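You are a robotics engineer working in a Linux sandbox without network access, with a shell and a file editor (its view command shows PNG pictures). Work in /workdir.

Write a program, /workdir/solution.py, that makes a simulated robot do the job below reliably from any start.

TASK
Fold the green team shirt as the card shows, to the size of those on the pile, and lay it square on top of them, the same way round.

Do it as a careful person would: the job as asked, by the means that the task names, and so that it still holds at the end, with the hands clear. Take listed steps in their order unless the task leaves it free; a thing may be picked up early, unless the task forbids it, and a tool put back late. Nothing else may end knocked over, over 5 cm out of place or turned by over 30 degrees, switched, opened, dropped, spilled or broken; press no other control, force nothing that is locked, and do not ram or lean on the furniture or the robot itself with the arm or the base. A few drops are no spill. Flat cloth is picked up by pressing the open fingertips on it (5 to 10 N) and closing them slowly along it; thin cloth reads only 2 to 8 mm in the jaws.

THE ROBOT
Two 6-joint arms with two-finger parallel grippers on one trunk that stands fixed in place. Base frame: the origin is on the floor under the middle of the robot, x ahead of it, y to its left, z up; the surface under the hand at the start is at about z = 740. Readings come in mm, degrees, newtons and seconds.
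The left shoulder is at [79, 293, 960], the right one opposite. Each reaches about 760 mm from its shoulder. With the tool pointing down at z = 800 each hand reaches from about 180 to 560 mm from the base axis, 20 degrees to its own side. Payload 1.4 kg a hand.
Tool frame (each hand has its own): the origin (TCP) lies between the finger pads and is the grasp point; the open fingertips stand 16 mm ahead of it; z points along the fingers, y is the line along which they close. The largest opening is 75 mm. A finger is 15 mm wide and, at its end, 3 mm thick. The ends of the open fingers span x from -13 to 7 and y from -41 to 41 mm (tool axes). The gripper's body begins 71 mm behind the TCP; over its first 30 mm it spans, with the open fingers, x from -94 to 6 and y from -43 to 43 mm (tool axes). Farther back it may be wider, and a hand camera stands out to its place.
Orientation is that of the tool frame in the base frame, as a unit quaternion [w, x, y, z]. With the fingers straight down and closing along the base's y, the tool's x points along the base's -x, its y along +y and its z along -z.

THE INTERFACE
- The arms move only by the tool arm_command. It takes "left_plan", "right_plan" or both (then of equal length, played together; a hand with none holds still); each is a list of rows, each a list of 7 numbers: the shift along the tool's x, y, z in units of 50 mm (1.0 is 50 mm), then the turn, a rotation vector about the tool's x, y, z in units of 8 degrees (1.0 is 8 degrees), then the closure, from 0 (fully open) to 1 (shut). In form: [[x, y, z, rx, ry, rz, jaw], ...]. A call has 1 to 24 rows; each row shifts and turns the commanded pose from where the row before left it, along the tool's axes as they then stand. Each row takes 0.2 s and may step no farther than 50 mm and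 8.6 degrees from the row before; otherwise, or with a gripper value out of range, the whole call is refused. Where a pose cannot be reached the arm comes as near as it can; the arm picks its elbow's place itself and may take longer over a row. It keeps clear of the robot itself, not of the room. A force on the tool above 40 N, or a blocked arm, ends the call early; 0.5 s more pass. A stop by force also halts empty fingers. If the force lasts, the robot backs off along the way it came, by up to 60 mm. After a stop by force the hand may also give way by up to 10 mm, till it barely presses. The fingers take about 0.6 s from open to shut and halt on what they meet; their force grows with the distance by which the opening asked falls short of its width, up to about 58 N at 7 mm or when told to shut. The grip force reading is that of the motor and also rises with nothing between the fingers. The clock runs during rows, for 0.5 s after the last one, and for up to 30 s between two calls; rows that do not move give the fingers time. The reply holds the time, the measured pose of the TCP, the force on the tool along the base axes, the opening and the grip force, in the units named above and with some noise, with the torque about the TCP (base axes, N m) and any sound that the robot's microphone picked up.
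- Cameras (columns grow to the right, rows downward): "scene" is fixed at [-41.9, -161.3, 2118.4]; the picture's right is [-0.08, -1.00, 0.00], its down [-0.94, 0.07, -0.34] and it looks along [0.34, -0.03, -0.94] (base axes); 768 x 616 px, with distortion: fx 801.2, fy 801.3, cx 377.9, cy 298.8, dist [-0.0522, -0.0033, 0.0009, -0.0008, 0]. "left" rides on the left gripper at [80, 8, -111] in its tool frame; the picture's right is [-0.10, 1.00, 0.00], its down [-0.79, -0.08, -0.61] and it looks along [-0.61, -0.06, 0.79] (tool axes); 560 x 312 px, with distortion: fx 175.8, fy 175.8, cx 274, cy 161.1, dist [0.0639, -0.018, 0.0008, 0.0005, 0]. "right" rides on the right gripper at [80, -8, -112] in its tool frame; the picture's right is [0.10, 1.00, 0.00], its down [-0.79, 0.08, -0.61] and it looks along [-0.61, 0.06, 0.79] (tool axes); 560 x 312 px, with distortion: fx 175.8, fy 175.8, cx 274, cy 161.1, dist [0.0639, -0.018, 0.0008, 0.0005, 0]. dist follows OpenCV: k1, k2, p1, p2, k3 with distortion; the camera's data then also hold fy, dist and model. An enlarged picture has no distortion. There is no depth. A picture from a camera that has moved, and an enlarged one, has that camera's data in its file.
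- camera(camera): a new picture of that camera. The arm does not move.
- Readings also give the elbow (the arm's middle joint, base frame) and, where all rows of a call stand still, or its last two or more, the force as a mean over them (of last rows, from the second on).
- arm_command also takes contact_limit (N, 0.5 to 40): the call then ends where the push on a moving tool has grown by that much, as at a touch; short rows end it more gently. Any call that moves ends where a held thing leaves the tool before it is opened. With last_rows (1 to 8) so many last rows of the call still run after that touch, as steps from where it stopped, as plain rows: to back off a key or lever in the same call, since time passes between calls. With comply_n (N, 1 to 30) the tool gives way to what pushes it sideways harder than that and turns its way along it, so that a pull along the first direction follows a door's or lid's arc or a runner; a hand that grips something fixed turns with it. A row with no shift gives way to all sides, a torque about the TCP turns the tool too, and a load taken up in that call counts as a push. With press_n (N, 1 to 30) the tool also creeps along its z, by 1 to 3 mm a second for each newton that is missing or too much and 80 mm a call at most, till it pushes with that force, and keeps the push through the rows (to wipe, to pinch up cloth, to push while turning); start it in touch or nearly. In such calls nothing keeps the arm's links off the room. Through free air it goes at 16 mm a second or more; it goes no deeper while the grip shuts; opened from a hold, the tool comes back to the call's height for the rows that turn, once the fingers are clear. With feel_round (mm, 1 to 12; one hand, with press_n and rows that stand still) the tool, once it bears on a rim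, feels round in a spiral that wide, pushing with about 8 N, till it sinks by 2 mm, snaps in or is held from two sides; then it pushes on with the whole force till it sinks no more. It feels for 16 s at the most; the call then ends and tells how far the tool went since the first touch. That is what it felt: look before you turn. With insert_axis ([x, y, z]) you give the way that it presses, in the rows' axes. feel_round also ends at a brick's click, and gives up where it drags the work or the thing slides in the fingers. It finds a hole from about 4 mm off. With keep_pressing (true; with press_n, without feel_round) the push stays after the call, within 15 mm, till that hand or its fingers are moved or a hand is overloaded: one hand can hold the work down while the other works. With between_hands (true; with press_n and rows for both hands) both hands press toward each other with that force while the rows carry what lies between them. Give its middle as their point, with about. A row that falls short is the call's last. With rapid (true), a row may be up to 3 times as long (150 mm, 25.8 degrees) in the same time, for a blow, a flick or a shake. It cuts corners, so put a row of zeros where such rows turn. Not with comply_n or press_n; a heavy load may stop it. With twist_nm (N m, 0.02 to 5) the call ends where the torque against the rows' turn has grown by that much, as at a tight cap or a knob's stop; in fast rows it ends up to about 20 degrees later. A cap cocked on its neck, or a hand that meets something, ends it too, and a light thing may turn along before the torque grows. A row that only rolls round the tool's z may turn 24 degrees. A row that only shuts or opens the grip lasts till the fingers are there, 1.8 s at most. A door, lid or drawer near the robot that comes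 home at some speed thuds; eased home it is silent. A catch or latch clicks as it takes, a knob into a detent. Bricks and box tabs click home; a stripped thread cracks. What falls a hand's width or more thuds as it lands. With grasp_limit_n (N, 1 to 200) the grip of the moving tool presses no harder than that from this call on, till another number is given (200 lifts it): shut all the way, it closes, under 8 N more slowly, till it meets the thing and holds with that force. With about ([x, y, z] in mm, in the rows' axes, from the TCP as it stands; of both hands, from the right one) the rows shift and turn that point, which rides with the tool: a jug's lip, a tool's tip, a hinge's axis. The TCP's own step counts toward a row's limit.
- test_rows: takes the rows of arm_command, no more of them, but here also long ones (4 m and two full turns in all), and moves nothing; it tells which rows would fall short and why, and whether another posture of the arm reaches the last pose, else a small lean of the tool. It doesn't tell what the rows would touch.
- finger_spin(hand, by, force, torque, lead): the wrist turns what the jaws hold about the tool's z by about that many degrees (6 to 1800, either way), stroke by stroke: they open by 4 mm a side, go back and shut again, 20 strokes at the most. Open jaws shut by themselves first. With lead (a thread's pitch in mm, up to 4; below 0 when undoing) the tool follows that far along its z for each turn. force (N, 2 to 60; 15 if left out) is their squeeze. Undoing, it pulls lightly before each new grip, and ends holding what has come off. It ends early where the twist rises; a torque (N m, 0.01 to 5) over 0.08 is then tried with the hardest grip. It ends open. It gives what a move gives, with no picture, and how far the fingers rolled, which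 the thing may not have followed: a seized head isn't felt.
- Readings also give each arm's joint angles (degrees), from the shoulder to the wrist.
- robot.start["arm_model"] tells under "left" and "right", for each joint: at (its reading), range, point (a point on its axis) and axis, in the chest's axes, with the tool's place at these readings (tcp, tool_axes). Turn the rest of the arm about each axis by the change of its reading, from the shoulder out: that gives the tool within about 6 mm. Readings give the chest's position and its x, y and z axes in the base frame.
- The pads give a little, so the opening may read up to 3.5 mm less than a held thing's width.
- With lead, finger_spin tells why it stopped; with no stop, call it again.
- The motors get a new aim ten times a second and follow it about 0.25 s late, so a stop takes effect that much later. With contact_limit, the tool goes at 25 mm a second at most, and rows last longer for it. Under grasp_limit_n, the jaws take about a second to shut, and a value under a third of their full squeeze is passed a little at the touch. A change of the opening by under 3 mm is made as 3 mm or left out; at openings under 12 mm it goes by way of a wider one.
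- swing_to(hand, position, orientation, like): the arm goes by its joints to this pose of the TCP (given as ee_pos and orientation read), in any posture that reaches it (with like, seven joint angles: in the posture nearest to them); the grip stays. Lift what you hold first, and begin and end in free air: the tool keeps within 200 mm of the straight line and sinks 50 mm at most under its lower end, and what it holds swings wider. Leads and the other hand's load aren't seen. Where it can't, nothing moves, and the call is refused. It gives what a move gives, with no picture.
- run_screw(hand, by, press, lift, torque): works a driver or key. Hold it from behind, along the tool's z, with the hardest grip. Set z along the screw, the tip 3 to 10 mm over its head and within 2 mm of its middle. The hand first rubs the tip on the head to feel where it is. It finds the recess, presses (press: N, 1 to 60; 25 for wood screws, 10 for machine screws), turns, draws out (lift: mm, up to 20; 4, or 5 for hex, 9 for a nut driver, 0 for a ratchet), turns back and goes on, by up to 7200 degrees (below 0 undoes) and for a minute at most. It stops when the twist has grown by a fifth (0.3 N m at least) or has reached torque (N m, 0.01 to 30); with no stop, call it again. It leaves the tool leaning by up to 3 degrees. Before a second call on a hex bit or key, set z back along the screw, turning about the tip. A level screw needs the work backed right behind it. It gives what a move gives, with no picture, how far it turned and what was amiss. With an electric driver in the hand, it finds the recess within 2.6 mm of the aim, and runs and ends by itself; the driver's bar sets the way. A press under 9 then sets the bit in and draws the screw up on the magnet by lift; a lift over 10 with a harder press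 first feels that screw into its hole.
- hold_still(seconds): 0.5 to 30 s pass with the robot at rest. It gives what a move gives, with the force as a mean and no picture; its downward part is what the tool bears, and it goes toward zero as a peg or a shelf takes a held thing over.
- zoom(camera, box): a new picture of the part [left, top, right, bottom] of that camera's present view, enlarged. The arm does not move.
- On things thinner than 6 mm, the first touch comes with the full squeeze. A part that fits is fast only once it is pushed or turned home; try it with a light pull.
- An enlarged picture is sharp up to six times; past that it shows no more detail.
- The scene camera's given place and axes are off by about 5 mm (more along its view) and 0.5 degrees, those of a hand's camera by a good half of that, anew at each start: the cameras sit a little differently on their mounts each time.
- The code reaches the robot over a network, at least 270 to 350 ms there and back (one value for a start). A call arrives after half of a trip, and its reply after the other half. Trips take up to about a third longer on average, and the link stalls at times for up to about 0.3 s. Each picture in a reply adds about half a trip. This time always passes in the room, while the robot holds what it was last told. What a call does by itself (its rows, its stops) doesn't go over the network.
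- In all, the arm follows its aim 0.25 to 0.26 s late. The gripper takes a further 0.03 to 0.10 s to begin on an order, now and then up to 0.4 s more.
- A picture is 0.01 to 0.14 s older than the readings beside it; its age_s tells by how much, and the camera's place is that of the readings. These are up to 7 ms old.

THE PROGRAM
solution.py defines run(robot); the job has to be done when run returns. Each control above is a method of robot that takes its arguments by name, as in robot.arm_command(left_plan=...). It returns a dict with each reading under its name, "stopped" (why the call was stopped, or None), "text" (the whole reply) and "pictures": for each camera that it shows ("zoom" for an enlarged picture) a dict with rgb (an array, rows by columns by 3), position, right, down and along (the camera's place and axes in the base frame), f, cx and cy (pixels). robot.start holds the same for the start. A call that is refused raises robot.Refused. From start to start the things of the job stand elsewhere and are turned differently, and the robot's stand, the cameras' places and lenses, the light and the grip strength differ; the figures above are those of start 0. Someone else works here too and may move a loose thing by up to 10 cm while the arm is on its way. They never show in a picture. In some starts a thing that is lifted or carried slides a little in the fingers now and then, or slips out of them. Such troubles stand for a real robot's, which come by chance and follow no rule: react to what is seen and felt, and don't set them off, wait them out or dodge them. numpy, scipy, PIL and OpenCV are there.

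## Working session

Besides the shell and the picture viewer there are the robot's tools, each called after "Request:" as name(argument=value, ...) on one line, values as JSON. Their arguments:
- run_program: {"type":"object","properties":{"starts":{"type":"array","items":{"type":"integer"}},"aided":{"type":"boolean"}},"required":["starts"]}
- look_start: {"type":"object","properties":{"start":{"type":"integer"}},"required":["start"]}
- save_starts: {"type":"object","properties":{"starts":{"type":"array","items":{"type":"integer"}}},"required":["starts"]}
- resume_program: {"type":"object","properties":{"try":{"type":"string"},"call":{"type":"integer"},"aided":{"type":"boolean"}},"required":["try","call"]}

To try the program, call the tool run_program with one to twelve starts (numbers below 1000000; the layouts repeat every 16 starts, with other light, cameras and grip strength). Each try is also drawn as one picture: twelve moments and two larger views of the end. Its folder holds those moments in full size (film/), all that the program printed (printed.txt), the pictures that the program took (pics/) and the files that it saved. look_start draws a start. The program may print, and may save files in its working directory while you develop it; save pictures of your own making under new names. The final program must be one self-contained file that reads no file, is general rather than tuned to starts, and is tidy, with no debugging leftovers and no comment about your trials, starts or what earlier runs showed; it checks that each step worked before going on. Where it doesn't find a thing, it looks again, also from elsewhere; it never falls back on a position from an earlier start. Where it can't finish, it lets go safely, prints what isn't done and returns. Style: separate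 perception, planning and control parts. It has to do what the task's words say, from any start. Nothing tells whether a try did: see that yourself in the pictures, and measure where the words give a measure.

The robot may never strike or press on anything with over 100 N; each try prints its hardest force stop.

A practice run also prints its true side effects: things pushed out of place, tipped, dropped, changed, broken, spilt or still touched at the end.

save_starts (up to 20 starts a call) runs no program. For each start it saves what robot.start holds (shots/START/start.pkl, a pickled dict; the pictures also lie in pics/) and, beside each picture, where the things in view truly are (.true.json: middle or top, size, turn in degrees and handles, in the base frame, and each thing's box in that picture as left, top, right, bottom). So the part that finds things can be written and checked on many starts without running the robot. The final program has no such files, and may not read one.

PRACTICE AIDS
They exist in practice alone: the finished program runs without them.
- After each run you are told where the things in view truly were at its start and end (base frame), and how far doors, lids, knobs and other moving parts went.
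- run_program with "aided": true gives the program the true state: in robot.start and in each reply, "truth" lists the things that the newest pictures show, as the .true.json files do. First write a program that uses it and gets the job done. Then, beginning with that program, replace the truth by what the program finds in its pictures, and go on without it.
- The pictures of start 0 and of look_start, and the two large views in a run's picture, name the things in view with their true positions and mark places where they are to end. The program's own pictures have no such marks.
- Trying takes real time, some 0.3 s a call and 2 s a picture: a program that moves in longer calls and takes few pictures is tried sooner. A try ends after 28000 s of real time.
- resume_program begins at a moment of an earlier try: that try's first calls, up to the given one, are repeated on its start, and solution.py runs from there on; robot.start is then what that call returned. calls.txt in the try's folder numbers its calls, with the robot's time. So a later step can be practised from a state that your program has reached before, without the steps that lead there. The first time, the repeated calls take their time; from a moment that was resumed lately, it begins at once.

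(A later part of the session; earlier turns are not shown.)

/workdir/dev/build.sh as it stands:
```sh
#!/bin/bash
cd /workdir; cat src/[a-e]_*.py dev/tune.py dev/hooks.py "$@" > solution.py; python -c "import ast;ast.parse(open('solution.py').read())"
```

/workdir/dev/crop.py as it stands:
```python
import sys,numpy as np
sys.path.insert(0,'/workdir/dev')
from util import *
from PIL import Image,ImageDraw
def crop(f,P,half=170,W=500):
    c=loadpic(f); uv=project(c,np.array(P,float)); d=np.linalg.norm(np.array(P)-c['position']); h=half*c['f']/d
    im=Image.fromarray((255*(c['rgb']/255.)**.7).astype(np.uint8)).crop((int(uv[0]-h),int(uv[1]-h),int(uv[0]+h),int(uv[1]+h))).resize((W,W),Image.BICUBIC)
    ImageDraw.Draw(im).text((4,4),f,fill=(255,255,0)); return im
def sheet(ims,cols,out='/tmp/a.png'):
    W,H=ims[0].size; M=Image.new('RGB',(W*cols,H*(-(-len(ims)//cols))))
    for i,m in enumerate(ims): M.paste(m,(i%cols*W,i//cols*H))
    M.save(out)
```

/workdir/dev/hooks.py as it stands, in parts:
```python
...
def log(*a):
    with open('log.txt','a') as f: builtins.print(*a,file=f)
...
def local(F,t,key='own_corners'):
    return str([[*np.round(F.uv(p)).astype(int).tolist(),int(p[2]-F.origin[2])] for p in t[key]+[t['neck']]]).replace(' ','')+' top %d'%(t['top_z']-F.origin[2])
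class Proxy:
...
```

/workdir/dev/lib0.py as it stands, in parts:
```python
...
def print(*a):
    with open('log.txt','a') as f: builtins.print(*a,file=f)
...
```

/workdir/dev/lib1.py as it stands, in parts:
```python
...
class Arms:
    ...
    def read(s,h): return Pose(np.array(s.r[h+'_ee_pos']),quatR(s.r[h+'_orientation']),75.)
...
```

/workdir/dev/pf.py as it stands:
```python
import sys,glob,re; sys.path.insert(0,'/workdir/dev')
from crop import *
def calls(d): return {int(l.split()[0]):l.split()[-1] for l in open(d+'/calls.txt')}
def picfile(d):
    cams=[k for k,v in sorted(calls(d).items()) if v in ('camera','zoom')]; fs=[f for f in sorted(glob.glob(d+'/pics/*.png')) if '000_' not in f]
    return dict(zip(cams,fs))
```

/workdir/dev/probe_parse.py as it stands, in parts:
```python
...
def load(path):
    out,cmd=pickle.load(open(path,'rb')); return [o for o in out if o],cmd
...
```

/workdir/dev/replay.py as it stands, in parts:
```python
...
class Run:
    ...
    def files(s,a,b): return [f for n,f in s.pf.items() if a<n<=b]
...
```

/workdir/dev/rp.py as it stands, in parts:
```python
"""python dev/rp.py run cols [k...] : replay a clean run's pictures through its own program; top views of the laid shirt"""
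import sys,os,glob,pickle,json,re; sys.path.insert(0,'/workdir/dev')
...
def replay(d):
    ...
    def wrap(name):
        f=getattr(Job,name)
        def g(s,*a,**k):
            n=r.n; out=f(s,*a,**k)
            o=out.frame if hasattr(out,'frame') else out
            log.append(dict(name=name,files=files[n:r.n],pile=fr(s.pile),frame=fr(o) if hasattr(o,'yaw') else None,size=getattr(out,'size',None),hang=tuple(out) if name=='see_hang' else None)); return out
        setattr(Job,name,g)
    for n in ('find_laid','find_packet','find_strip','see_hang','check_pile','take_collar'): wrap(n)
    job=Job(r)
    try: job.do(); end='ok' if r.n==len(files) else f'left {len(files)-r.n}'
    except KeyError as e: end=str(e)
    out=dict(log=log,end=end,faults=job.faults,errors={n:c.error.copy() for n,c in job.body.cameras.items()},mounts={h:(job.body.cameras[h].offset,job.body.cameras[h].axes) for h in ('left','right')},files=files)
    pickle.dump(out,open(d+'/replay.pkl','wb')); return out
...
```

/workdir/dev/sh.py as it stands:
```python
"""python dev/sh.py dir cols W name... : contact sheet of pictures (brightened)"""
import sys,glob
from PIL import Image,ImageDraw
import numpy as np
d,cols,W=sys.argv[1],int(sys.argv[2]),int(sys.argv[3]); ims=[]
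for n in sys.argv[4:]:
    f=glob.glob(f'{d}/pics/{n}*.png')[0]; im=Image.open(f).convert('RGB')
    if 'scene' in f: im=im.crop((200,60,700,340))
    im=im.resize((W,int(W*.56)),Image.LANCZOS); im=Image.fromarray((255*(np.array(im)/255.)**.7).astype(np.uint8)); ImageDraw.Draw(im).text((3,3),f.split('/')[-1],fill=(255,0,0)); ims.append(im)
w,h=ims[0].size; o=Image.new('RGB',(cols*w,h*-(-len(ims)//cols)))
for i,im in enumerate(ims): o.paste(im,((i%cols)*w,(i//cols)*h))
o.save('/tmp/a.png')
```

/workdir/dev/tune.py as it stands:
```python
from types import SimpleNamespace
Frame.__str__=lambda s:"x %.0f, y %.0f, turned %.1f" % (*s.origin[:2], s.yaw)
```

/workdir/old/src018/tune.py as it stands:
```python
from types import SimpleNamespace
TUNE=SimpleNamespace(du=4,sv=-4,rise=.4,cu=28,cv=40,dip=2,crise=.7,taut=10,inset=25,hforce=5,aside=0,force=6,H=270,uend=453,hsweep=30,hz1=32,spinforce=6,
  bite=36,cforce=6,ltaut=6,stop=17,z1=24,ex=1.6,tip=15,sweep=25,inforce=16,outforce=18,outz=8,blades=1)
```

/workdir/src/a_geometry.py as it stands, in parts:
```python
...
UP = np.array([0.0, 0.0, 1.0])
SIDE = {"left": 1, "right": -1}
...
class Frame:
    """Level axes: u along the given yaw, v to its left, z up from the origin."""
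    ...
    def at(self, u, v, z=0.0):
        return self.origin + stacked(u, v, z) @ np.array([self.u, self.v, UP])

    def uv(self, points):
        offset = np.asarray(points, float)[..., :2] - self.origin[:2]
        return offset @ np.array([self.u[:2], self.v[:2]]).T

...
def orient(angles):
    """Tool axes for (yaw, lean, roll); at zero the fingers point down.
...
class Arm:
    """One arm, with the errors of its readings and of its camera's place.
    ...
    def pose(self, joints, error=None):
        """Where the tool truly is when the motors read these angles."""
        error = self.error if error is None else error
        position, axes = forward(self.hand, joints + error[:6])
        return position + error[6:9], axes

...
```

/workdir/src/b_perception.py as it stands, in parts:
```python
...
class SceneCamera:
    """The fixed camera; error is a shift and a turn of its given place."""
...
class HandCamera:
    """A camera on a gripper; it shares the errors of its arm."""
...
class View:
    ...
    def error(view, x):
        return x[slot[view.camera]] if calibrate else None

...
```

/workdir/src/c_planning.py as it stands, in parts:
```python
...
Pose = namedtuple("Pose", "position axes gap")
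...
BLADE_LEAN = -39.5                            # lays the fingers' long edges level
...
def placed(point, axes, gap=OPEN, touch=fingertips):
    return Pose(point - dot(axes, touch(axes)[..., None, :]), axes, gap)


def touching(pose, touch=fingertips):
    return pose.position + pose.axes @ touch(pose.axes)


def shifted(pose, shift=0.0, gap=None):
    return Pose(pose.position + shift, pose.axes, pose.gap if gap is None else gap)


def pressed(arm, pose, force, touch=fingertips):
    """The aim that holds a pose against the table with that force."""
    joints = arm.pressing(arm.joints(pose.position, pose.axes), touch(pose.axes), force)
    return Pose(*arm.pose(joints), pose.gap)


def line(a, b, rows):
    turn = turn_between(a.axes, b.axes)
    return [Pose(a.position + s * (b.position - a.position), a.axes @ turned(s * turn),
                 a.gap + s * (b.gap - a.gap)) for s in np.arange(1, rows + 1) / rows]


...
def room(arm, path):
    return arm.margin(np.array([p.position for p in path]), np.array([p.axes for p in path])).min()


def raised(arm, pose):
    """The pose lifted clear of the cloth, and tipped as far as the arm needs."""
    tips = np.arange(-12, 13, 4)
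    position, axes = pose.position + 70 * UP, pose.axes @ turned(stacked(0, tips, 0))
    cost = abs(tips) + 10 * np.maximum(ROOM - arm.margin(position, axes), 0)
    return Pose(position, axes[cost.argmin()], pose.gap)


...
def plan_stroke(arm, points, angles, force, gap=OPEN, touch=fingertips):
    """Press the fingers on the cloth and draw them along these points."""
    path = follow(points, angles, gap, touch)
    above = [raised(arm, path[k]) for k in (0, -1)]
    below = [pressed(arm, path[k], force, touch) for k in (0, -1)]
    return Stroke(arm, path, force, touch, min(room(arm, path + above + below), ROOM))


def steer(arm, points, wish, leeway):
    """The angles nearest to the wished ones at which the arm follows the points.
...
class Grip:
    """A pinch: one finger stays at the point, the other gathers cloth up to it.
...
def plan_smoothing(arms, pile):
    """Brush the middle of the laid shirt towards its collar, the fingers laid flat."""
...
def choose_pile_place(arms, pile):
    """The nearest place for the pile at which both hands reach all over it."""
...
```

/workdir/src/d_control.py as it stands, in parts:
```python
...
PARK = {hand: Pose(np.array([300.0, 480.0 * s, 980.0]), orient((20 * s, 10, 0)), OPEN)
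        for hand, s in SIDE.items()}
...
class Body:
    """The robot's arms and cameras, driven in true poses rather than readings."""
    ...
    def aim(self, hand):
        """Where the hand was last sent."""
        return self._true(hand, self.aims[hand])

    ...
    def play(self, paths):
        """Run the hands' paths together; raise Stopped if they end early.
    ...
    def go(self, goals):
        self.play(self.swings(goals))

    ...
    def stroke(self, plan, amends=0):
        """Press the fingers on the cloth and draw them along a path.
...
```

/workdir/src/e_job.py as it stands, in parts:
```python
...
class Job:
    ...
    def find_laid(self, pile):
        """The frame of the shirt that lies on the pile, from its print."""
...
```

```bash
cd /workdir; cut -c1-260 dev/hooks.py; sed -n 136,148p runs/029_start410/calls.txt
```

```text
import os,re,time,builtins,pickle,traceback,json
np.set_printoptions(precision=1,suppress=True,linewidth=220)
_m=re.search(r'start(\d+)',os.getcwd()); START=int(_m.group(1)) if _m else int(os.environ.get('START',0))
def log(*a):
    with open('log.txt','a') as f: builtins.print(*a,file=f)
T0=time.time(); D=SimpleNamespace(n=0,truth=None,pile=None,job=None,pics=[],npic=0,stack={})
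def angles_of(R):
    e=Rotation.from_matrix(R*[-1,1,-1]).as_euler('ZXY',degrees=True); return np.round([e[0],-e[2],e[1]],1)
def true_frame(t):
    o=np.array(t['own_corners'])[:,:2]; o=(o[0]+o[1])/2; return Frame(o,bearing(np.array(t['neck'][:2])-o))
def local(F,t,key='own_corners'):
    return str([[*np.round(F.uv(p)).astype(int).tolist(),int(p[2]-F.origin[2])] for p in t[key]+[t['neck']]]).replace(' ','')+' top %d'%(t['top_z']-F.origin[2])
class Proxy:
    def __init__(s,r): s.r=r; s.start=r.start; s.Refused=getattr(r,'Refused',Exception); s.note(r.start)
    def note(s,r):
        for t in r.get('truth') or []:
            if t['name']=='green team shirt': D.truth=t
            if 'folded' in t['name'] and t['centre'][2]>785: D.pile=Frame(t['centre'],t['yaw']+90,802)
            if 'folded' in t['name']: D.stack[int((t['centre'][2]-740)//21)]=(*map(int,t['centre']),int(t['yaw']+90))
    def arm_command(s,**k):
        r=s.r.arm_command(**k); D.n+=1
        if r['stopped'] or 'short' in r['text']: log('   STOP',r['stopped'],[l for l in r['text'].split('\n') if 'short' in l])
        return r
    def camera(s,**k):
        r=s.r.camera(**k); D.n+=1; s.note(r); D.pics.append((D.n,k['camera'])); return r
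    def zoom(s,**k):
        r=s.r.zoom(**k); D.n+=1; s.note(r); return r
    def test_rows(s,**k):
        r=s.r.test_rows(**k); D.n+=1; log('   test',r['text'][:170].replace('\n',' ')); return r
_play=Body.play
def play(s,paths):
    try: _play(s,paths)
    finally:
        for h in paths:
            c,m,r=s.aim(h),s.pose(h),s.state
            log(f"  c{D.n} t={r['time']} rt={time.time()-T0:.0f} {h} n={len(paths[h])} room={room(s.arms[h],paths[h]):.0f} at={m.position.round()} {angles_of(m.axes).round()} err={m.position-c.position} F={r[h+'_ft_force']} op={r[h+'_opening']}")
Body.play=play
def show(x):
    if isinstance(x,Fit): return f'{x.frame} size {x.size} doubt {x.doubt:.1f}'
    if isinstance(x,Frame): return str(x)+' z %.0f'%x.origin[2]
    return str(x)[:80]
def trace(name,K):
    f=getattr(K,name)
    def g(s,*a,**k):
        if K is Job: D.job=s
        n0=D.n; t0=time.process_time(); r=f(s,*a,**k); log(f'{name} c{n0}-{D.n} cpu {time.process_time()-t0:.1f} ->',show(r)); j=D.job; b=j.body
        if name in ('check_pile',): log('    pile',j.pile and show(j.pile),'| true',D.pile,D.stack)
        if D.truth and isinstance(r,(Fit,Frame)):
            F=r.frame if isinstance(r,Fit) else r
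            if name in('find_laid',): log('    print at',j.pile.uv(F.origin),round(wrap(F.yaw-j.pile.yaw),1),'true',local(D.pile,D.truth,'corners'),local(D.pile,D.truth),D.stack)
            else: log('    true own',local(F,D.truth),'corners',local(F,D.truth,'corners'))
        if name=='survey':
            log('    errors',*[c.error for c in b.cameras.values()])
        pickle.dump(dict(n=D.n,aims={h:tuple(v) for h,v in b.aims.items()},errors={h:c.error for h,c in b.cameras.items()},
            mounts={h:(b.cameras[h].offset,b.cameras[h].axes) for h in SIDE},pile=j.pile and (j.pile.origin,j.pile.yaw)),open('state.pkl','wb'))
        if name=='find_laid' and not hasattr(D,'seen'): D.seen=1; _snap(j,'seen',j.pile,j.pile.at(0,0,20),170)
        if name=='do' and j.pile: _snap(j,'end',j.pile,j.pile.at(0,0,0),170)
        if name=='fold_hem': _snap(j,'hem free',r.frame,r.frame.at(0,0,0),170)
        return r
    setattr(K,name,g)
for _n in 'do survey find_spread fold_in find_strip fold_hem find_packet check_pile find_laid'.split(): trace(_n,Job)
for _n in 'flip take_edge stroke'.split(): trace(_n,Body)
_cov=covered
def covered(*a):
    r=_cov(*a); log('   cover %.2f'%r); return r
_fit=fit_outline
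def fit_outline(views,frame,*a,**k):
    r=_fit(views,frame,*a,**k); log('   fit',len(views),'views; from',frame,'->',show(r),'true',D.truth and local(r.frame,D.truth)); return r
_run=run
def run(robot):
    try: _run(Proxy(robot))
    except Exception: log(traceback.format_exc()); builtins.print(traceback.format_exc()[-400:])

def _snap(job,name,F,point,half,*cams):
    pic=job.body.robot.start['pictures']['scene']; o=np.array(pic['position']); l=(point-o)@picture_axes(pic); c=l[:2]/l[2]; c=c*(1+pic['dist'][0]*(c@c))*pic['f']+[pic['cx'],pic['cy']]; h=half*pic['f']/l[2]
    H,W=pic['rgb'].shape[:2]; c=np.clip(c,h+1,[W-h-1,H-h-1])
    for cam in cams: job.body.look(cam)
    job.body.robot.zoom(camera='scene',box=[int(c[0]-h),int(c[1]-h),int(c[0]+h),int(c[1]+h)])
    log('  snap',name,'c%d'%D.n,*(['own',local(F,D.truth),'corners',local(F,D.truth,'corners')] if D.truth else []))
_drag=plan_drag
def plan_drag(arm,a,b,*r):
    p=_drag(arm,a,b,*r); log('   drag',a,'->',b,'room',round(p.room),'angles',angles_of(p.path[0].axes),'at',a.uv(touching(p.path[0],p.touch))); return p
136 240.6 s arm_command
137 240.9 s camera
138 241.4 s camera
139 241.9 s camera
140 246.3 s arm_command
141 250.4 s arm_command
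142 254.4 s arm_command
143 259.8 s arm_command
144 263.7 s arm_command
145 265.9 s arm_command
146 271.5 s arm_command
147 271.9 s camera
148 272.4 s camera
```

```bash
cd /workdir; python - <<'E'
s=open('dev/rp.py').read()
s=s.replace("    job=Job(r)\n","""    job=Job(r); keep={}
    mh,pl=G['measure_hang'],G['plan_lay']
    def measure_hang(fold,tips): keep['fold']=fr(fold); return mh(fold,tips)
    def plan_lay(grips,edge,pile,hang):
        keep.update(grips={h:(g.point,g.way,g.angles,g.opening) for h,g in grips.items()},edge=fr(edge),pile=fr(pile),aims={h:tuple(v) for h,v in job.body.aims.items()},file=files[r.n-1]); return pl(grips,edge,pile,hang)
    G['measure_hang'],G['plan_lay']=measure_hang,plan_lay
""").replace("out=dict(log=log,","out=dict(keep=keep,log=log,")
open('dev/rp.py','w').write(s)
E
rm runs/029_start*/replay.pkl; OMP_NUM_THREADS=1 python dev/rp.py 029 4 >/dev/null
cat > dev/mkres.py <<'E'
"""python dev/mkres.py run : writes dev/res_state.py with the states just before the lay"""
import sys,glob,pickle,base64; sys.path.insert(0,'/workdir/dev')
from pf import *
S={}
for d in sorted(glob.glob(f'/workdir/runs/{sys.argv[1]}_start*')):
    try: o=pickle.load(open(d+'/replay.pkl','rb'))
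    except Exception: continue
    k=int(d.split('start')[1]); call=[n for n,f in picfile(d).items() if f==o['keep'].get('file')]
    S[k]=dict(o['keep'],errors=o['errors'],mounts=o['mounts']); print(k,call,end='; ')
open('/workdir/dev/res_state.py','w').write('import base64\nSTATES=pickle.loads(base64.b64decode(%r))\n'%base64.b64encode(pickle.dumps(S)))
E
python dev/mkres.py 029
cat > dev/res.py <<'E'
def _F(f): return Frame(f[0],f[1],f[0][2])
def restore(robot):
    S=STATES[START]; j=Job.__new__(Job); b=Body.__new__(Body); b.robot=robot; b.state=robot.start; b.arms={h:Arm(h) for h in SIDE}
    b.aims={h:Pose(*S['aims'][h]) for h in SIDE}; b.cameras={'scene':SceneCamera()}; b.cameras['scene'].error[:]=S['errors']['scene']
    for h in SIDE:
        b.arms[h].error[:]=S['errors'][h]; c=HandCamera.__new__(HandCamera); c.arm=b.arms[h]; c.error=c.arm.error; c.offset,c.axes=S['mounts'][h]; b.cameras[h]=c
    j.body,j.arms,j.pile,j.laid,j.faults=b,b.arms,_F(S['pile']),None,[]; D.job=j; D.pile=j.pile
    grips={h:Grip(b.arms[h],*S['grips'][h]) for h in SIDE}
    hang=measure_hang(_F(S['fold']),{h:touching(b.pose(h)) for h in SIDE}); log('hang',hang)
    return j,grips,_F(S['edge']),hang
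def report(j,name):
    l=j.find_laid(j.pile); print(name,'print',j.pile.uv(l.origin).round(),round(wrap(l.yaw-j.pile.yaw)),'z',round(l.origin[2]-j.pile.origin[2]),D.truth and local(j.pile,D.truth,'corners')); return l
def run(robot):
    try:
        robot=Proxy(robot); j,grips,edge,hang=restore(robot)
        j.body.play(plan_lay(grips,edge,j.pile,hang)); experiment(j)
    except Exception: print(traceback.format_exc()[-700:])
E
cat > dev/v1.py <<'E'
def experiment(j):
    report(j,'laid')
    j.body.stroke(plan_smoothing(j.arms,j.pile)); report(j,'smoothed')
E
dev/build.sh dev/res_state.py dev/res.py dev/v1.py
```

```text
400 [125]; 401 [126]; 402 [134]; 403 [127]; 404 [141]; 405 [132]; 406 [141]; 407 [131]; 408 [126]; 409 [126]; 410 [139]; 411 [134]; 
```

Request:
resume_program(try="029_start410", call=139, aided=true)

```text
start 410: the program ran to its end; ended at 277 s after 15 calls; force stops 0; side effects: uniforme pile was pushed out of place; picture: runs/030_start410/film.png
truly, at the start (base frame, mm): green team shirt middle [519.0, 63.0, 742.0], its own corners (two of the hem, then the upper outer ends) [[314.0, -179.0, 742.0], [221.0, 173.0, 743.0], [571.0, 361.0, 743.0], [712.0, -170.0, 743.0]], the middle of its top edge [735.0, 121.0, 742.0], 100% lying open; folded team shirt middle [361.0, -353.0, 792.0], turned -88.0 degrees; folded team shirt middle [368.0, -358.0, 771.0], turned -87.0 degrees; folded team shirt middle [370.0, -354.0, 750.0], turned -90.0 degrees
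truly, at the end (base frame, mm): green team shirt middle [402.0, -206.0, 815.0], its own corners (two of the hem, then the upper outer ends) [[511.0, -149.0, 815.0], [493.0, -230.0, 816.0], [426.0, -203.0, 811.0], [399.0, -245.0, 811.0]], the middle of its top edge [517.0, -200.0, 793.0], 27% lying open; folded team shirt middle [387.0, -210.0, 792.0], turned -89.0 degrees; folded team shirt middle [393.0, -216.0, 771.0], turned -88.0 degrees; folded team shirt middle [395.0, -213.0, 750.0], turned -91.0 degrees; folding card middle [669.0, -513.0, 873.0], turned -91.0 degrees
laid print [5. 4.] -1 z 32 [[-102,-103,13],[122,-83,10],[132,100,15],[-89,112,18],[115,5,22]] top 44
smoothed print [47. 17.] 8 z 25 [[-77,100,34],[-76,-112,10],[158,-72,5],[136,102,5],[135,7,-9]] top 50
```

```bash
cd /workdir; cat > /tmp/t.py <<'E'
exec(''.join(open(f).read() for f in sorted(__import__('glob').glob('/workdir/src/[a-e]_*.py'))))
np.set_printoptions(precision=0,suppress=True,linewidth=200)
arms={h:Arm(h) for h in SIDE}
def ang(R): e=Rotation.from_matrix(R*[-1,1,-1]).as_euler('ZXY',degrees=True); return np.round([e[0],-e[2],e[1]])
L=[(334,-324,-13),(454,-311,3),(411,-517,21),(461,-420,-12),(355,-439,-29),(323,-308,-10),(406,-473,-1),(320,-271,-11),(434,-356,-22),(418,-345,1),(361,-353,2),(393,-559,28),(331,-337,-2),(319,-358,-13),(439,-268,-6),(361,-452,11)]
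for x,y,t in L:
    p=choose_pile_place(arms,Frame((x,y),t,802)); s=plan_smoothing(arms,p)
    pt=p.at(-85,0,8); a,=steer(arms['left'],pt,(p.yaw-90,25,10),[(1,0),(4,4),(4,4)]); pose=placed(pt,orient(a),0)
    print(p.origin[:2],round(p.yaw),s.arm.hand,ang(s.path[0].axes),round(s.room),'| hold',a,round(room(arms['left'],[pose,raised(arms['left'],pose)])))
E
python /tmp/t.py; python dev/sh.py runs/030_start410 3 560 $(ls runs/030_start410/pics | grep png | grep -v 000_ | cut -c1-3 | tail -7); ls runs/030_start410/pics | grep png | tail -8
```

```text
[ 360. -160.] -13 right [-93. -40.   0.] 8 | hold [-103.   25.   10.] 33
[ 380. -200.] 3 right [-87. -40.   0.] 8 | hold [-87.  25.  10.] 15
[ 400. -180.] 8 right [-82. -40.   0.] 8 | hold [-82.  25.  10.] 16
[ 360. -160.] -12 right [-92. -40.   0.] 8 | hold [-102.   25.   10.] 33
[ 360. -160.] -13 right [-93. -40.   0.] 8 | hold [-103.   25.   10.] 33
[ 360. -180.] -10 right [-90. -40.   0.] 8 | hold [-100.   25.   10.] 29
[ 380. -180.] -1 right [-91. -39.   0.] 8 | hold [-91.  25.  10.] 24
[ 360. -180.] -11 right [-91. -39.   0.] 8 | hold [-101.   25.   10.] 29
[ 360. -160.] -13 right [-93. -40.   0.] 8 | hold [-103.   25.   10.] 33
[ 380. -180.] 1 right [-89. -40.   0.] 8 | hold [-89.  25.  10.] 24
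[ 360. -180.] 2 right [-88. -40.   0.] 8 | hold [-88.  25.  10.] 25
[ 400. -180.] 8 right [-82. -40.   0.] 8 | hold [-82.  25.  10.] 16
[ 360. -200.] -2 right [-92. -40.   0.] 8 | hold [-92.  25.  10.] 22
[ 360. -160.] -13 right [-93. -40.   0.] 8 | hold [-103.   25.   10.] 33
[ 360. -180.] -6 right [-96. -40.   0.] 8 | hold [-96.  25.  10.] 28
[ 380. -180.] 8 right [-82. -40.   0.] 8 | hold [-82.  25.  10.] 20
169_scene.png
175_left.png
176_right.png
177_scene.png
178_zoom.png
184_left.png
185_right.png
186_scene.png
```

View /tmp/a.png

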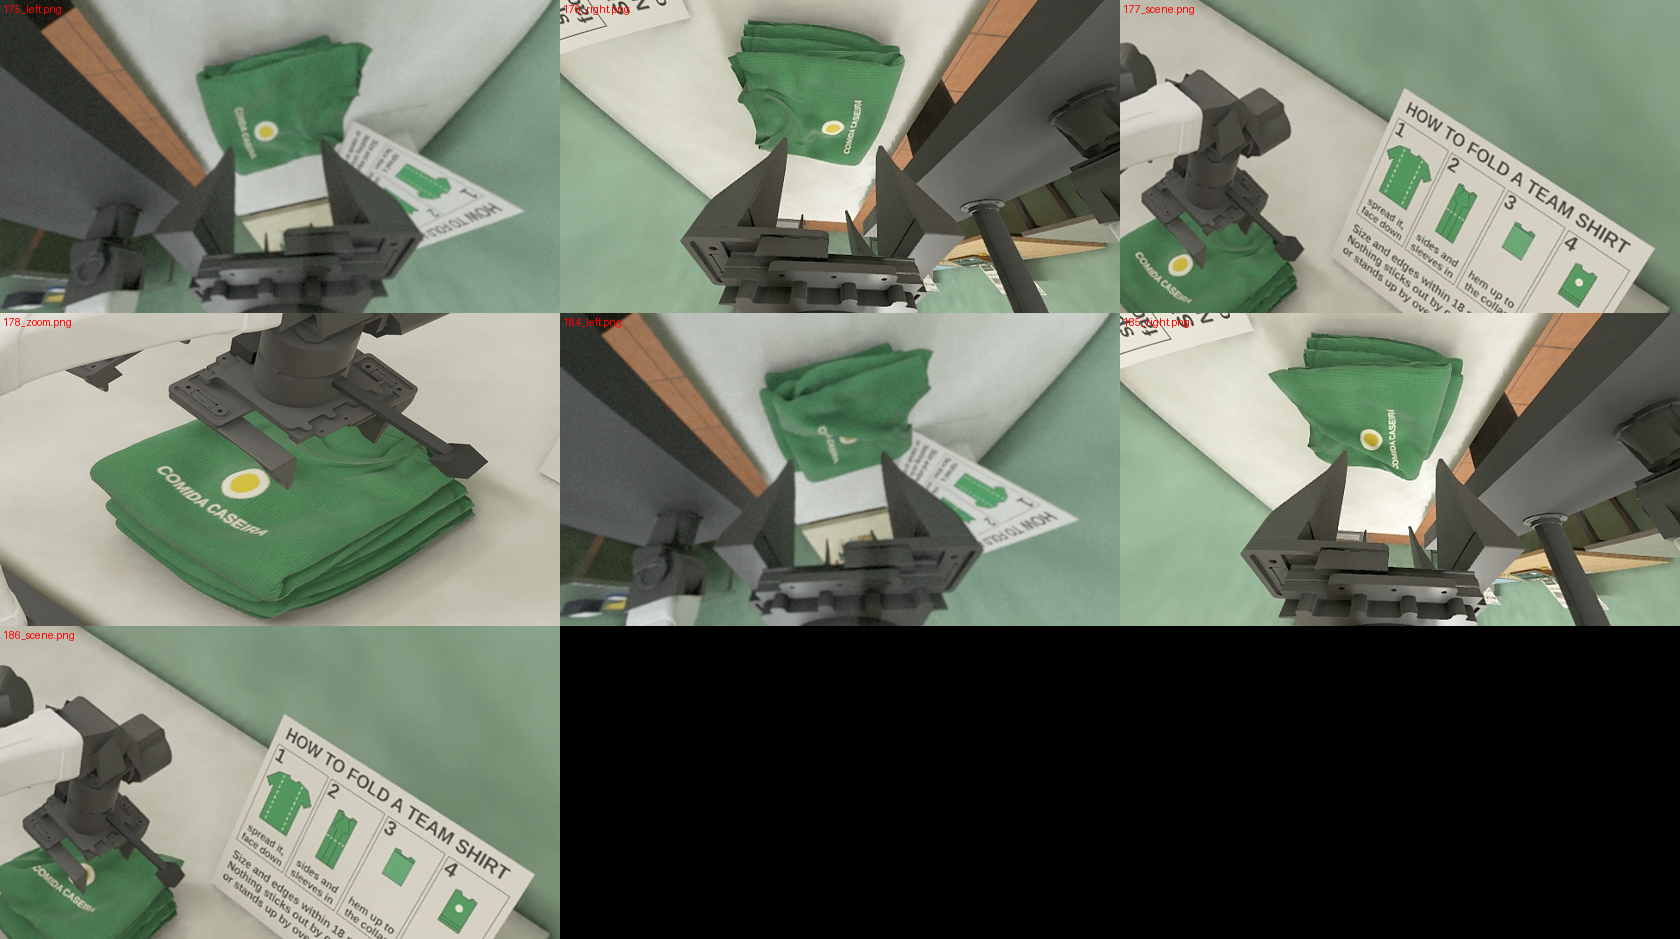

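```bash
cd /workdir; cat > dev/v2.py <<'E'
def smooth_held(j,z=23,u0=15,hu=-85,gap=0.,hf=8,hz=8):
    b=j.body; pile=j.pile; arm=j.arms['left']; pt=pile.at(hu,0,hz)
    a=steer(arm,pt,(pile.yaw-90,25,10),[(1,0),(4,4),(4,4)]); hold=plan_stroke(arm,[pt],a,hf,gap=gap)
    points=pile.at(np.linspace(u0,140,8),0,z)
    s=plan_stroke(j.arms['right'],points,[(pile.yaw-90,BLADE_LEAN,0)]*8,0.3,gap=0.,touch=blades)
    b.go({p.arm.hand:raised(p.arm,p.path[0]) for p in (hold,s)})
    def down(p):
        d=[pressed(p.arm,q,p.force,p.touch) for q in p.path]; return line(raised(p.arm,p.path[0]),p.path[0],4)+line(p.path[0],d[0],2)+d+d[-1:]
    def up(p):
        last=shifted(p.path[-1],4*UP); return line(b.aim(p.arm.hand),last,2)+line(last,raised(p.arm,last),3)
    b.play({'left':down(hold)}); b.play({'right':down(s)}); b.play({'right':up(s)}); b.play({'left':up(hold)})
def experiment(j):
    smooth_held(j); report(j,'held')
    smooth_held(j,z=14); report(j,'held low')
E
dev/build.sh dev/res_state.py dev/res.py dev/v2.py
```

```text
(no output)
```

Request:
resume_program(try="029_start410", call=139, aided=true)

```text
start 410: the program ran to its end; ended at 263 s after 8 calls; force stops 0; side effects: uniforme pile was pushed out of place; picture: runs/031_start410/film.png
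truly, at the start (base frame, mm): green team shirt middle [519.0, 63.0, 742.0], its own corners (two of the hem, then the upper outer ends) [[314.0, -179.0, 742.0], [221.0, 173.0, 743.0], [571.0, 361.0, 743.0], [712.0, -170.0, 743.0]], the middle of its top edge [735.0, 121.0, 742.0], 100% lying open; folded team shirt middle [361.0, -353.0, 792.0], turned -88.0 degrees; folded team shirt middle [368.0, -358.0, 771.0], turned -87.0 degrees; folded team shirt middle [370.0, -354.0, 750.0], turned -90.0 degrees
truly, at the end (base frame, mm): green team shirt middle [385.0, -204.0, 814.0], its own corners (two of the hem, then the upper outer ends) [[499.0, -144.0, 831.0], [488.0, -230.0, 819.0], [414.0, -205.0, 811.0], [395.0, -245.0, 811.0]], the middle of its top edge [496.0, -202.0, 827.0], 27% lying open; folded team shirt middle [387.0, -210.0, 792.0], turned -89.0 degrees; folded team shirt middle [393.0, -216.0, 771.0], turned -88.0 degrees; folded team shirt middle [395.0, -213.0, 750.0], turned -91.0 degrees; folding card middle [669.0, -513.0, 873.0], turned -91.0 degrees
j)
                                                   ~~~~~~~~~~^^^
  File "solution.py", line 1745, in experiment
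    smooth_held(j); report(j,'held')
    ~~~~~~~~~~~^^^
  File "solution.py", line 1738, in smooth_held
    b.go({p.arm.hand:raised(p.arm,p.path[0]) for p in (hold,s)})
    ~~~~^^^^^^^^^^^^^^^^^^^^^^^^^^^^^^^^^^^^^^^^^^^^^^^^^^^^^^^^
  File "solution.py", line 1202, in go
    self.play(self.swings(goals))
    ~~~~~~~~~^^^^^^^^^^^^^^^^^^^^
  File "solution.py", line 1663, in play
    try: _play(s,paths)
         ~~~~~^^^^^^^^^
  File "solution.py", line 1192, in play
    raise Stopped(self.state["stopped"] or "a pose was out of reach")
<run_path>.Stopped: a pose was out of reach
```

```bash
cd /workdir; cut -c1-330 runs/031_start410/log.txt | head -14
```

```text
hang Hang(longer=np.float64(2.014145315921246), skew=np.float64(1.2252642758496803), aside=np.float64(1.8839303334509694))
  c3 t=254.4 rt=129 left n=49 room=8 at=[ 474. -116.  887.] [-89.  18.  24.] err=[ 0.6 -0.  -3.4] F=[-0.1, 0.7, 0.0] op=30.1
  c3 t=254.4 rt=129 right n=49 room=8 at=[ 481. -290.  892.] [ 91.  19. -16.] err=[2.8 1.3 0.5] F=[6.4, 0.2, -0.8] op=30.2
   STOP None ['right hand out of reach, approached as far as the arm can: row 17 (row 17: the arm would meet the other arm; short by 5.0 mm and 6.0 degrees)']
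   STOP None ['right hand out of reach, approached as far as the arm can: row 1 (row 1: the arm would meet the other arm; short by 17.0 mm and 7.0 degrees)']
   STOP None ['right hand out of reach, approached as far as the arm can: row 1 (row 1: the arm would meet the other arm; short by 18.0 mm and 7.0 degrees)']
   STOP None ['right hand out of reach, approached as far as the arm can: row 1 (row 1: the arm would meet the other arm; short by 17.0 mm and 7.0 degrees)']
   STOP None ['right hand out of reach, approached as far as the arm can: row 1 (row 1: the arm would meet the other arm; short by 18.0 mm and 7.0 degrees)']
  c8 t=263.2 rt=143 left n=23 room=15 at=[ 387. -151.  897.] [-80.  20.  17.] err=[51.5 44.3  0.8] F=[14.9, -2.2, 3.3] op=8.2
  c8 t=263.2 rt=143 right n=23 room=21 at=[ 363. -200.  889.] [-40. -19.  24.] err=[0. 0. 0.] F=[-5.7, -7.7, -1.0] op=8.6
```

```bash
cd /workdir; python - <<'E'
s=open('dev/v2.py').read()
s=s.replace("    b.go({p.arm.hand:raised(p.arm,p.path[0]) for p in (hold,s)})\n","    b.go({'left':PARK['left'],'right':raised(s.arm,s.path[0])}); b.go({'left':raised(arm,hold.path[0])})\n")
s=s.replace("b.play({'left':up(hold)})","b.play({'left':up(hold)}); b.go({'left':PARK['left']})")
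open('dev/v2.py','w').write(s)
E
dev/build.sh dev/res_state.py dev/res.py dev/v2.py
```

```text
(no output)
```

Request:
resume_program(try="029_start410", call=139, aided=true)

```text
start 410: the program ran to its end; ended at 280 s after 12 calls; force stops 0; side effects: uniforme pile was pushed out of place; picture: runs/032_start410/film.png
truly, at the start (base frame, mm): green team shirt middle [519.0, 63.0, 742.0], its own corners (two of the hem, then the upper outer ends) [[314.0, -179.0, 742.0], [221.0, 173.0, 743.0], [571.0, 361.0, 743.0], [712.0, -170.0, 743.0]], the middle of its top edge [735.0, 121.0, 742.0], 100% lying open; folded team shirt middle [361.0, -353.0, 792.0], turned -88.0 degrees; folded team shirt middle [368.0, -358.0, 771.0], turned -87.0 degrees; folded team shirt middle [370.0, -354.0, 750.0], turned -90.0 degrees
truly, at the end (base frame, mm): green team shirt middle [384.0, -204.0, 814.0], its own corners (two of the hem, then the upper outer ends) [[504.0, -146.0, 823.0], [488.0, -230.0, 817.0], [414.0, -205.0, 811.0], [395.0, -245.0, 811.0]], the middle of its top edge [497.0, -201.0, 822.0], 27% lying open; folded team shirt middle [387.0, -210.0, 792.0], turned -89.0 degrees; folded team shirt middle [393.0, -216.0, 771.0], turned -88.0 degrees; folded team shirt middle [395.0, -213.0, 750.0], turned -91.0 degrees; folding card middle [669.0, -513.0, 873.0], turned -91.0 degrees
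                                        ~~~~~~~~~~^^^
  File "solution.py", line 1745, in experiment
    smooth_held(j); report(j,'held')
    ~~~~~~~~~~~^^^
  File "solution.py", line 1743, in smooth_held
    b.play({'left':down(hold)}); b.play({'right':down(s)}); b.play({'right':up(s)}); b.play({'left':up(hold)}); b.go({'left':PARK['left']})
                                                                                     ~~~~~~^^^^^^^^^^^^^^^^^^^
  File "solution.py", line 1663, in play
    try: _play(s,paths)
         ~~~~~^^^^^^^^^
  File "solution.py", line 1192, in play
    raise Stopped(self.state["stopped"] or "a pose was out of reach")
<run_path>.Stopped: a pose was out of reach
```

```bash
cd /workdir; cut -c1-230 runs/032_start410/log.txt | sed -n 4,24p; ls runs/032_start410/film | tail -14
```

```text
  c4 t=259.9 rt=159 left n=23 room=19 at=[300. 481. 980.] [20. 10.  0.] err=[0.2 1.3 0.3] F=[7.2, 3.5, 2.8] op=75.0
  c4 t=259.9 rt=159 right n=23 room=21 at=[ 398. -158.  914.] [-89. -40.   1.] err=[ 2.  -0.9  0.3] F=[5.8, -1.2, 0.2] op=0.0
  c6 t=268.0 rt=171 left n=17 room=15 at=[ 293. -206.  896.] [-89.  24.  10.] err=[-0.8  4.4 -1.6] F=[-0.6, 0.7, -0.9] op=0.0
  c7 t=270.4 rt=184 left n=8 room=19 at=[ 291. -209.  828.] [-89.  25.  10.] err=[ 13.6 -32.3  43.8] F=[-0.7, -2.6, 10.0] op=0.0
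  c8 t=274.3 rt=217 right n=15 room=21 at=[ 522. -154.  843.] [-89. -39.   0.] err=[1.2 1.6 0.5] F=[-9.0, -0.4, 2.0] op=0.0
  c9 t=276.1 rt=233 right n=5 room=21 at=[ 522. -155.  912.] [-89. -39.  -0.] err=[ 0.7  0.  -5.8] F=[-1.9, -0.7, -1.6] op=0.0
   STOP None ['left hand out of reach, approached as far as the arm can: row 3 (row 3: the arm would meet the other arm; short by 9.0 mm and 0.0 degrees)']
   STOP None ['left hand out of reach, approached as far as the arm can: row 1 (row 1: the arm would meet the other arm; short by 38.0 mm and 1.0 degrees)']
   STOP None ['left hand out of reach, approached as far as the arm can: row 1 (row 1: the arm would meet the other arm; short by 31.0 mm and 0.0 degrees)']
  c12 t=279.5 rt=248 left n=5 room=14 at=[ 293. -208.  842.] [-89.  24.  10.] err=[0. 0. 0.] F=[0.1, 0.6, -0.5] op=0.0
00_241s.png
01_241s.png
02_242s.png
03_242s.png
04_242s.png
05_260s.png
06_260s.png
07_274s.png
08_274s.png
09_274s.png
10_280s.png
11_280s.png
```

View /workdir/runs/032_start410/film.png

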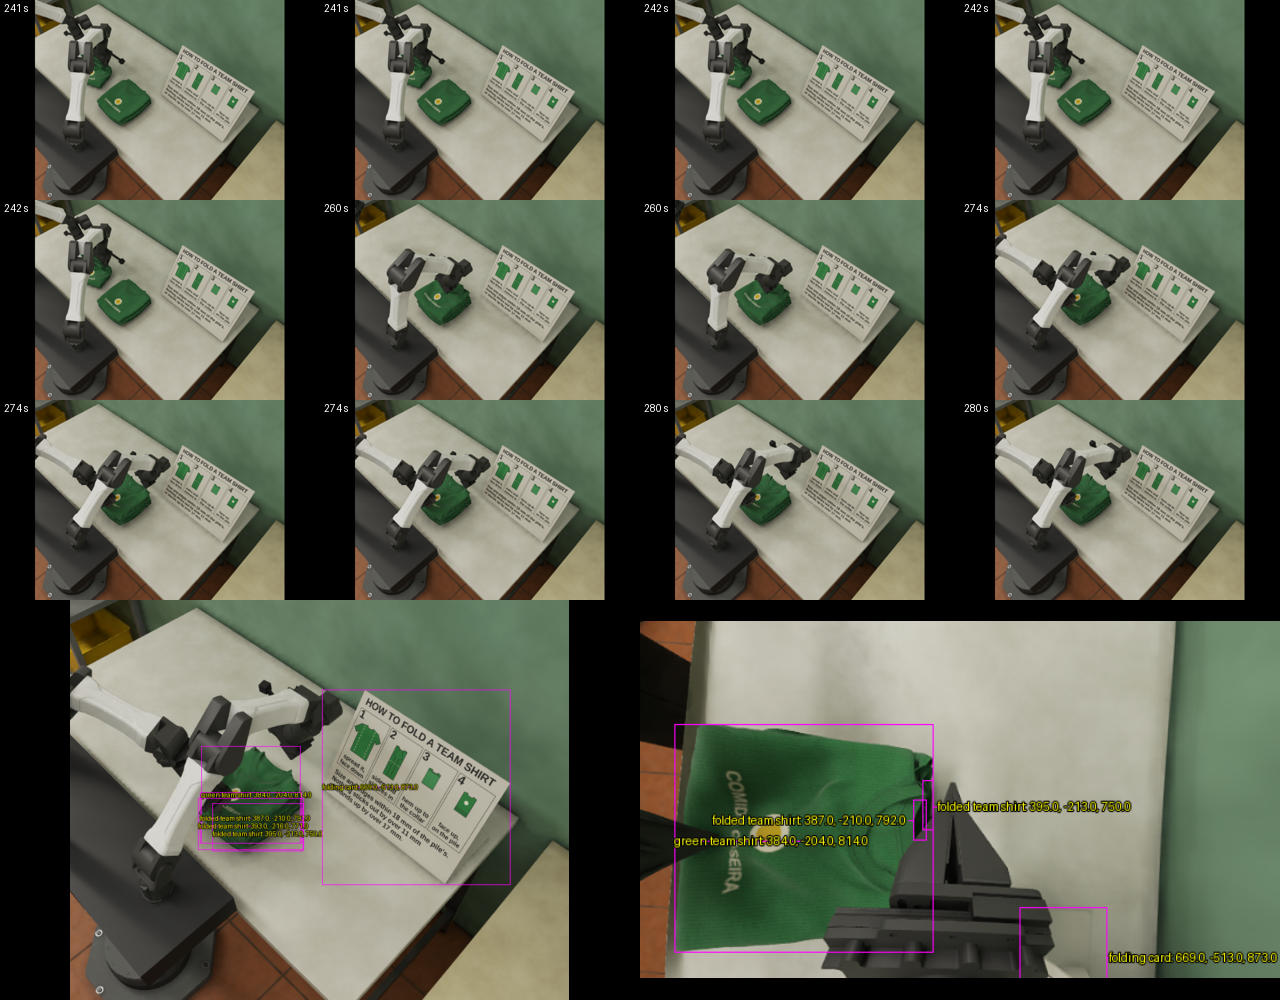

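```bash
cd /workdir; cat > dev/v2.py <<'E'
def smooth_held(j,z=23,u0=15,hu=-85,hv=15,gap=0.,hf=6,hz=8):
    b=j.body; pile=j.pile; arm=j.arms['left']; pt=pile.at(hu,hv,hz)
    a=steer(arm,pt,(pile.yaw-90,33,10),[(1,0),(4,4),(4,4)]); hold=plan_stroke(arm,[pt],a,hf,gap=gap)
    points=pile.at(np.linspace(u0,140,8),0,z)
    s=plan_stroke(j.arms['right'],points,[(pile.yaw-90,BLADE_LEAN,0)]*8,0.3,gap=0.,touch=blades)
    near=shifted(hold.path[0],30*UP); far=shifted(near,30*UP+70*pile.v)
    b.go({'left':PARK['left'],'right':raised(s.arm,s.path[0])}); b.go({'left':far})
    def down(p,above):
        d=[pressed(p.arm,q,p.force,p.touch) for q in p.path]; return line(above,p.path[0],4)+line(p.path[0],d[0],2)+d+d[-1:]
    def up(p):
        last=shifted(p.path[-1],4*UP); return line(b.aim(p.arm.hand),last,2)+line(last,raised(p.arm,last),3)
    b.play({'left':line(far,near,2)+down(hold,near)}); b.play({'right':down(s,raised(s.arm,s.path[0]))+line(s.path[-1],raised(s.arm,s.path[-1]),3)})
    b.play({'left':line(b.aim('left'),hold.path[0],2)+line(hold.path[0],near,2)+line(near,far,2)})
    b.go({'left':PARK['left']})
def experiment(j):
    smooth_held(j); report(j,'held')
    smooth_held(j,z=14); report(j,'held low')
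E
dev/build.sh dev/res_state.py dev/res.py dev/v2.py
```

```text
(no output)
```

Request:
resume_program(try="029_start410", call=139, aided=true)

```text
start 410: the program ran to its end; ended at 321 s after 25 calls; force stops 0; side effects: uniforme pile was pushed out of place; picture: runs/033_start410/film.png
truly, at the start (base frame, mm): green team shirt middle [519.0, 63.0, 742.0], its own corners (two of the hem, then the upper outer ends) [[314.0, -179.0, 742.0], [221.0, 173.0, 743.0], [571.0, 361.0, 743.0], [712.0, -170.0, 743.0]], the middle of its top edge [735.0, 121.0, 742.0], 100% lying open; folded team shirt middle [361.0, -353.0, 792.0], turned -88.0 degrees; folded team shirt middle [368.0, -358.0, 771.0], turned -87.0 degrees; folded team shirt middle [370.0, -354.0, 750.0], turned -90.0 degrees
truly, at the end (base frame, mm): green team shirt middle [385.0, -204.0, 813.0], its own corners (two of the hem, then the upper outer ends) [[507.0, -146.0, 819.0], [490.0, -231.0, 817.0], [415.0, -205.0, 811.0], [397.0, -246.0, 811.0]], the middle of its top edge [501.0, -202.0, 819.0], 28% lying open; folded team shirt middle [387.0, -210.0, 792.0], turned -89.0 degrees; folded team shirt middle [393.0, -216.0, 771.0], turned -88.0 degrees; folded team shirt middle [395.0, -213.0, 750.0], turned -91.0 degrees; folding card middle [669.0, -513.0, 873.0], turned -91.0 degrees
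held print [3. 6.] 0 z 29 [[-92,112,19],[-103,-103,14],[117,-85,17],[130,98,15],[115,5,20]] top 36
held low print [3. 6.] 1 z 28 [[-92,112,19],[-103,-103,15],[118,-85,16],[133,99,11],[119,5,16]] top 37
```

```bash
cd /workdir; d=runs/033_start410; grep -c STOP $d/log.txt; python dev/sh.py $d 4 440 $(ls $d/pics | grep png | grep -v 000_ | cut -c1-3 | tail -7)
```

```text
0
```

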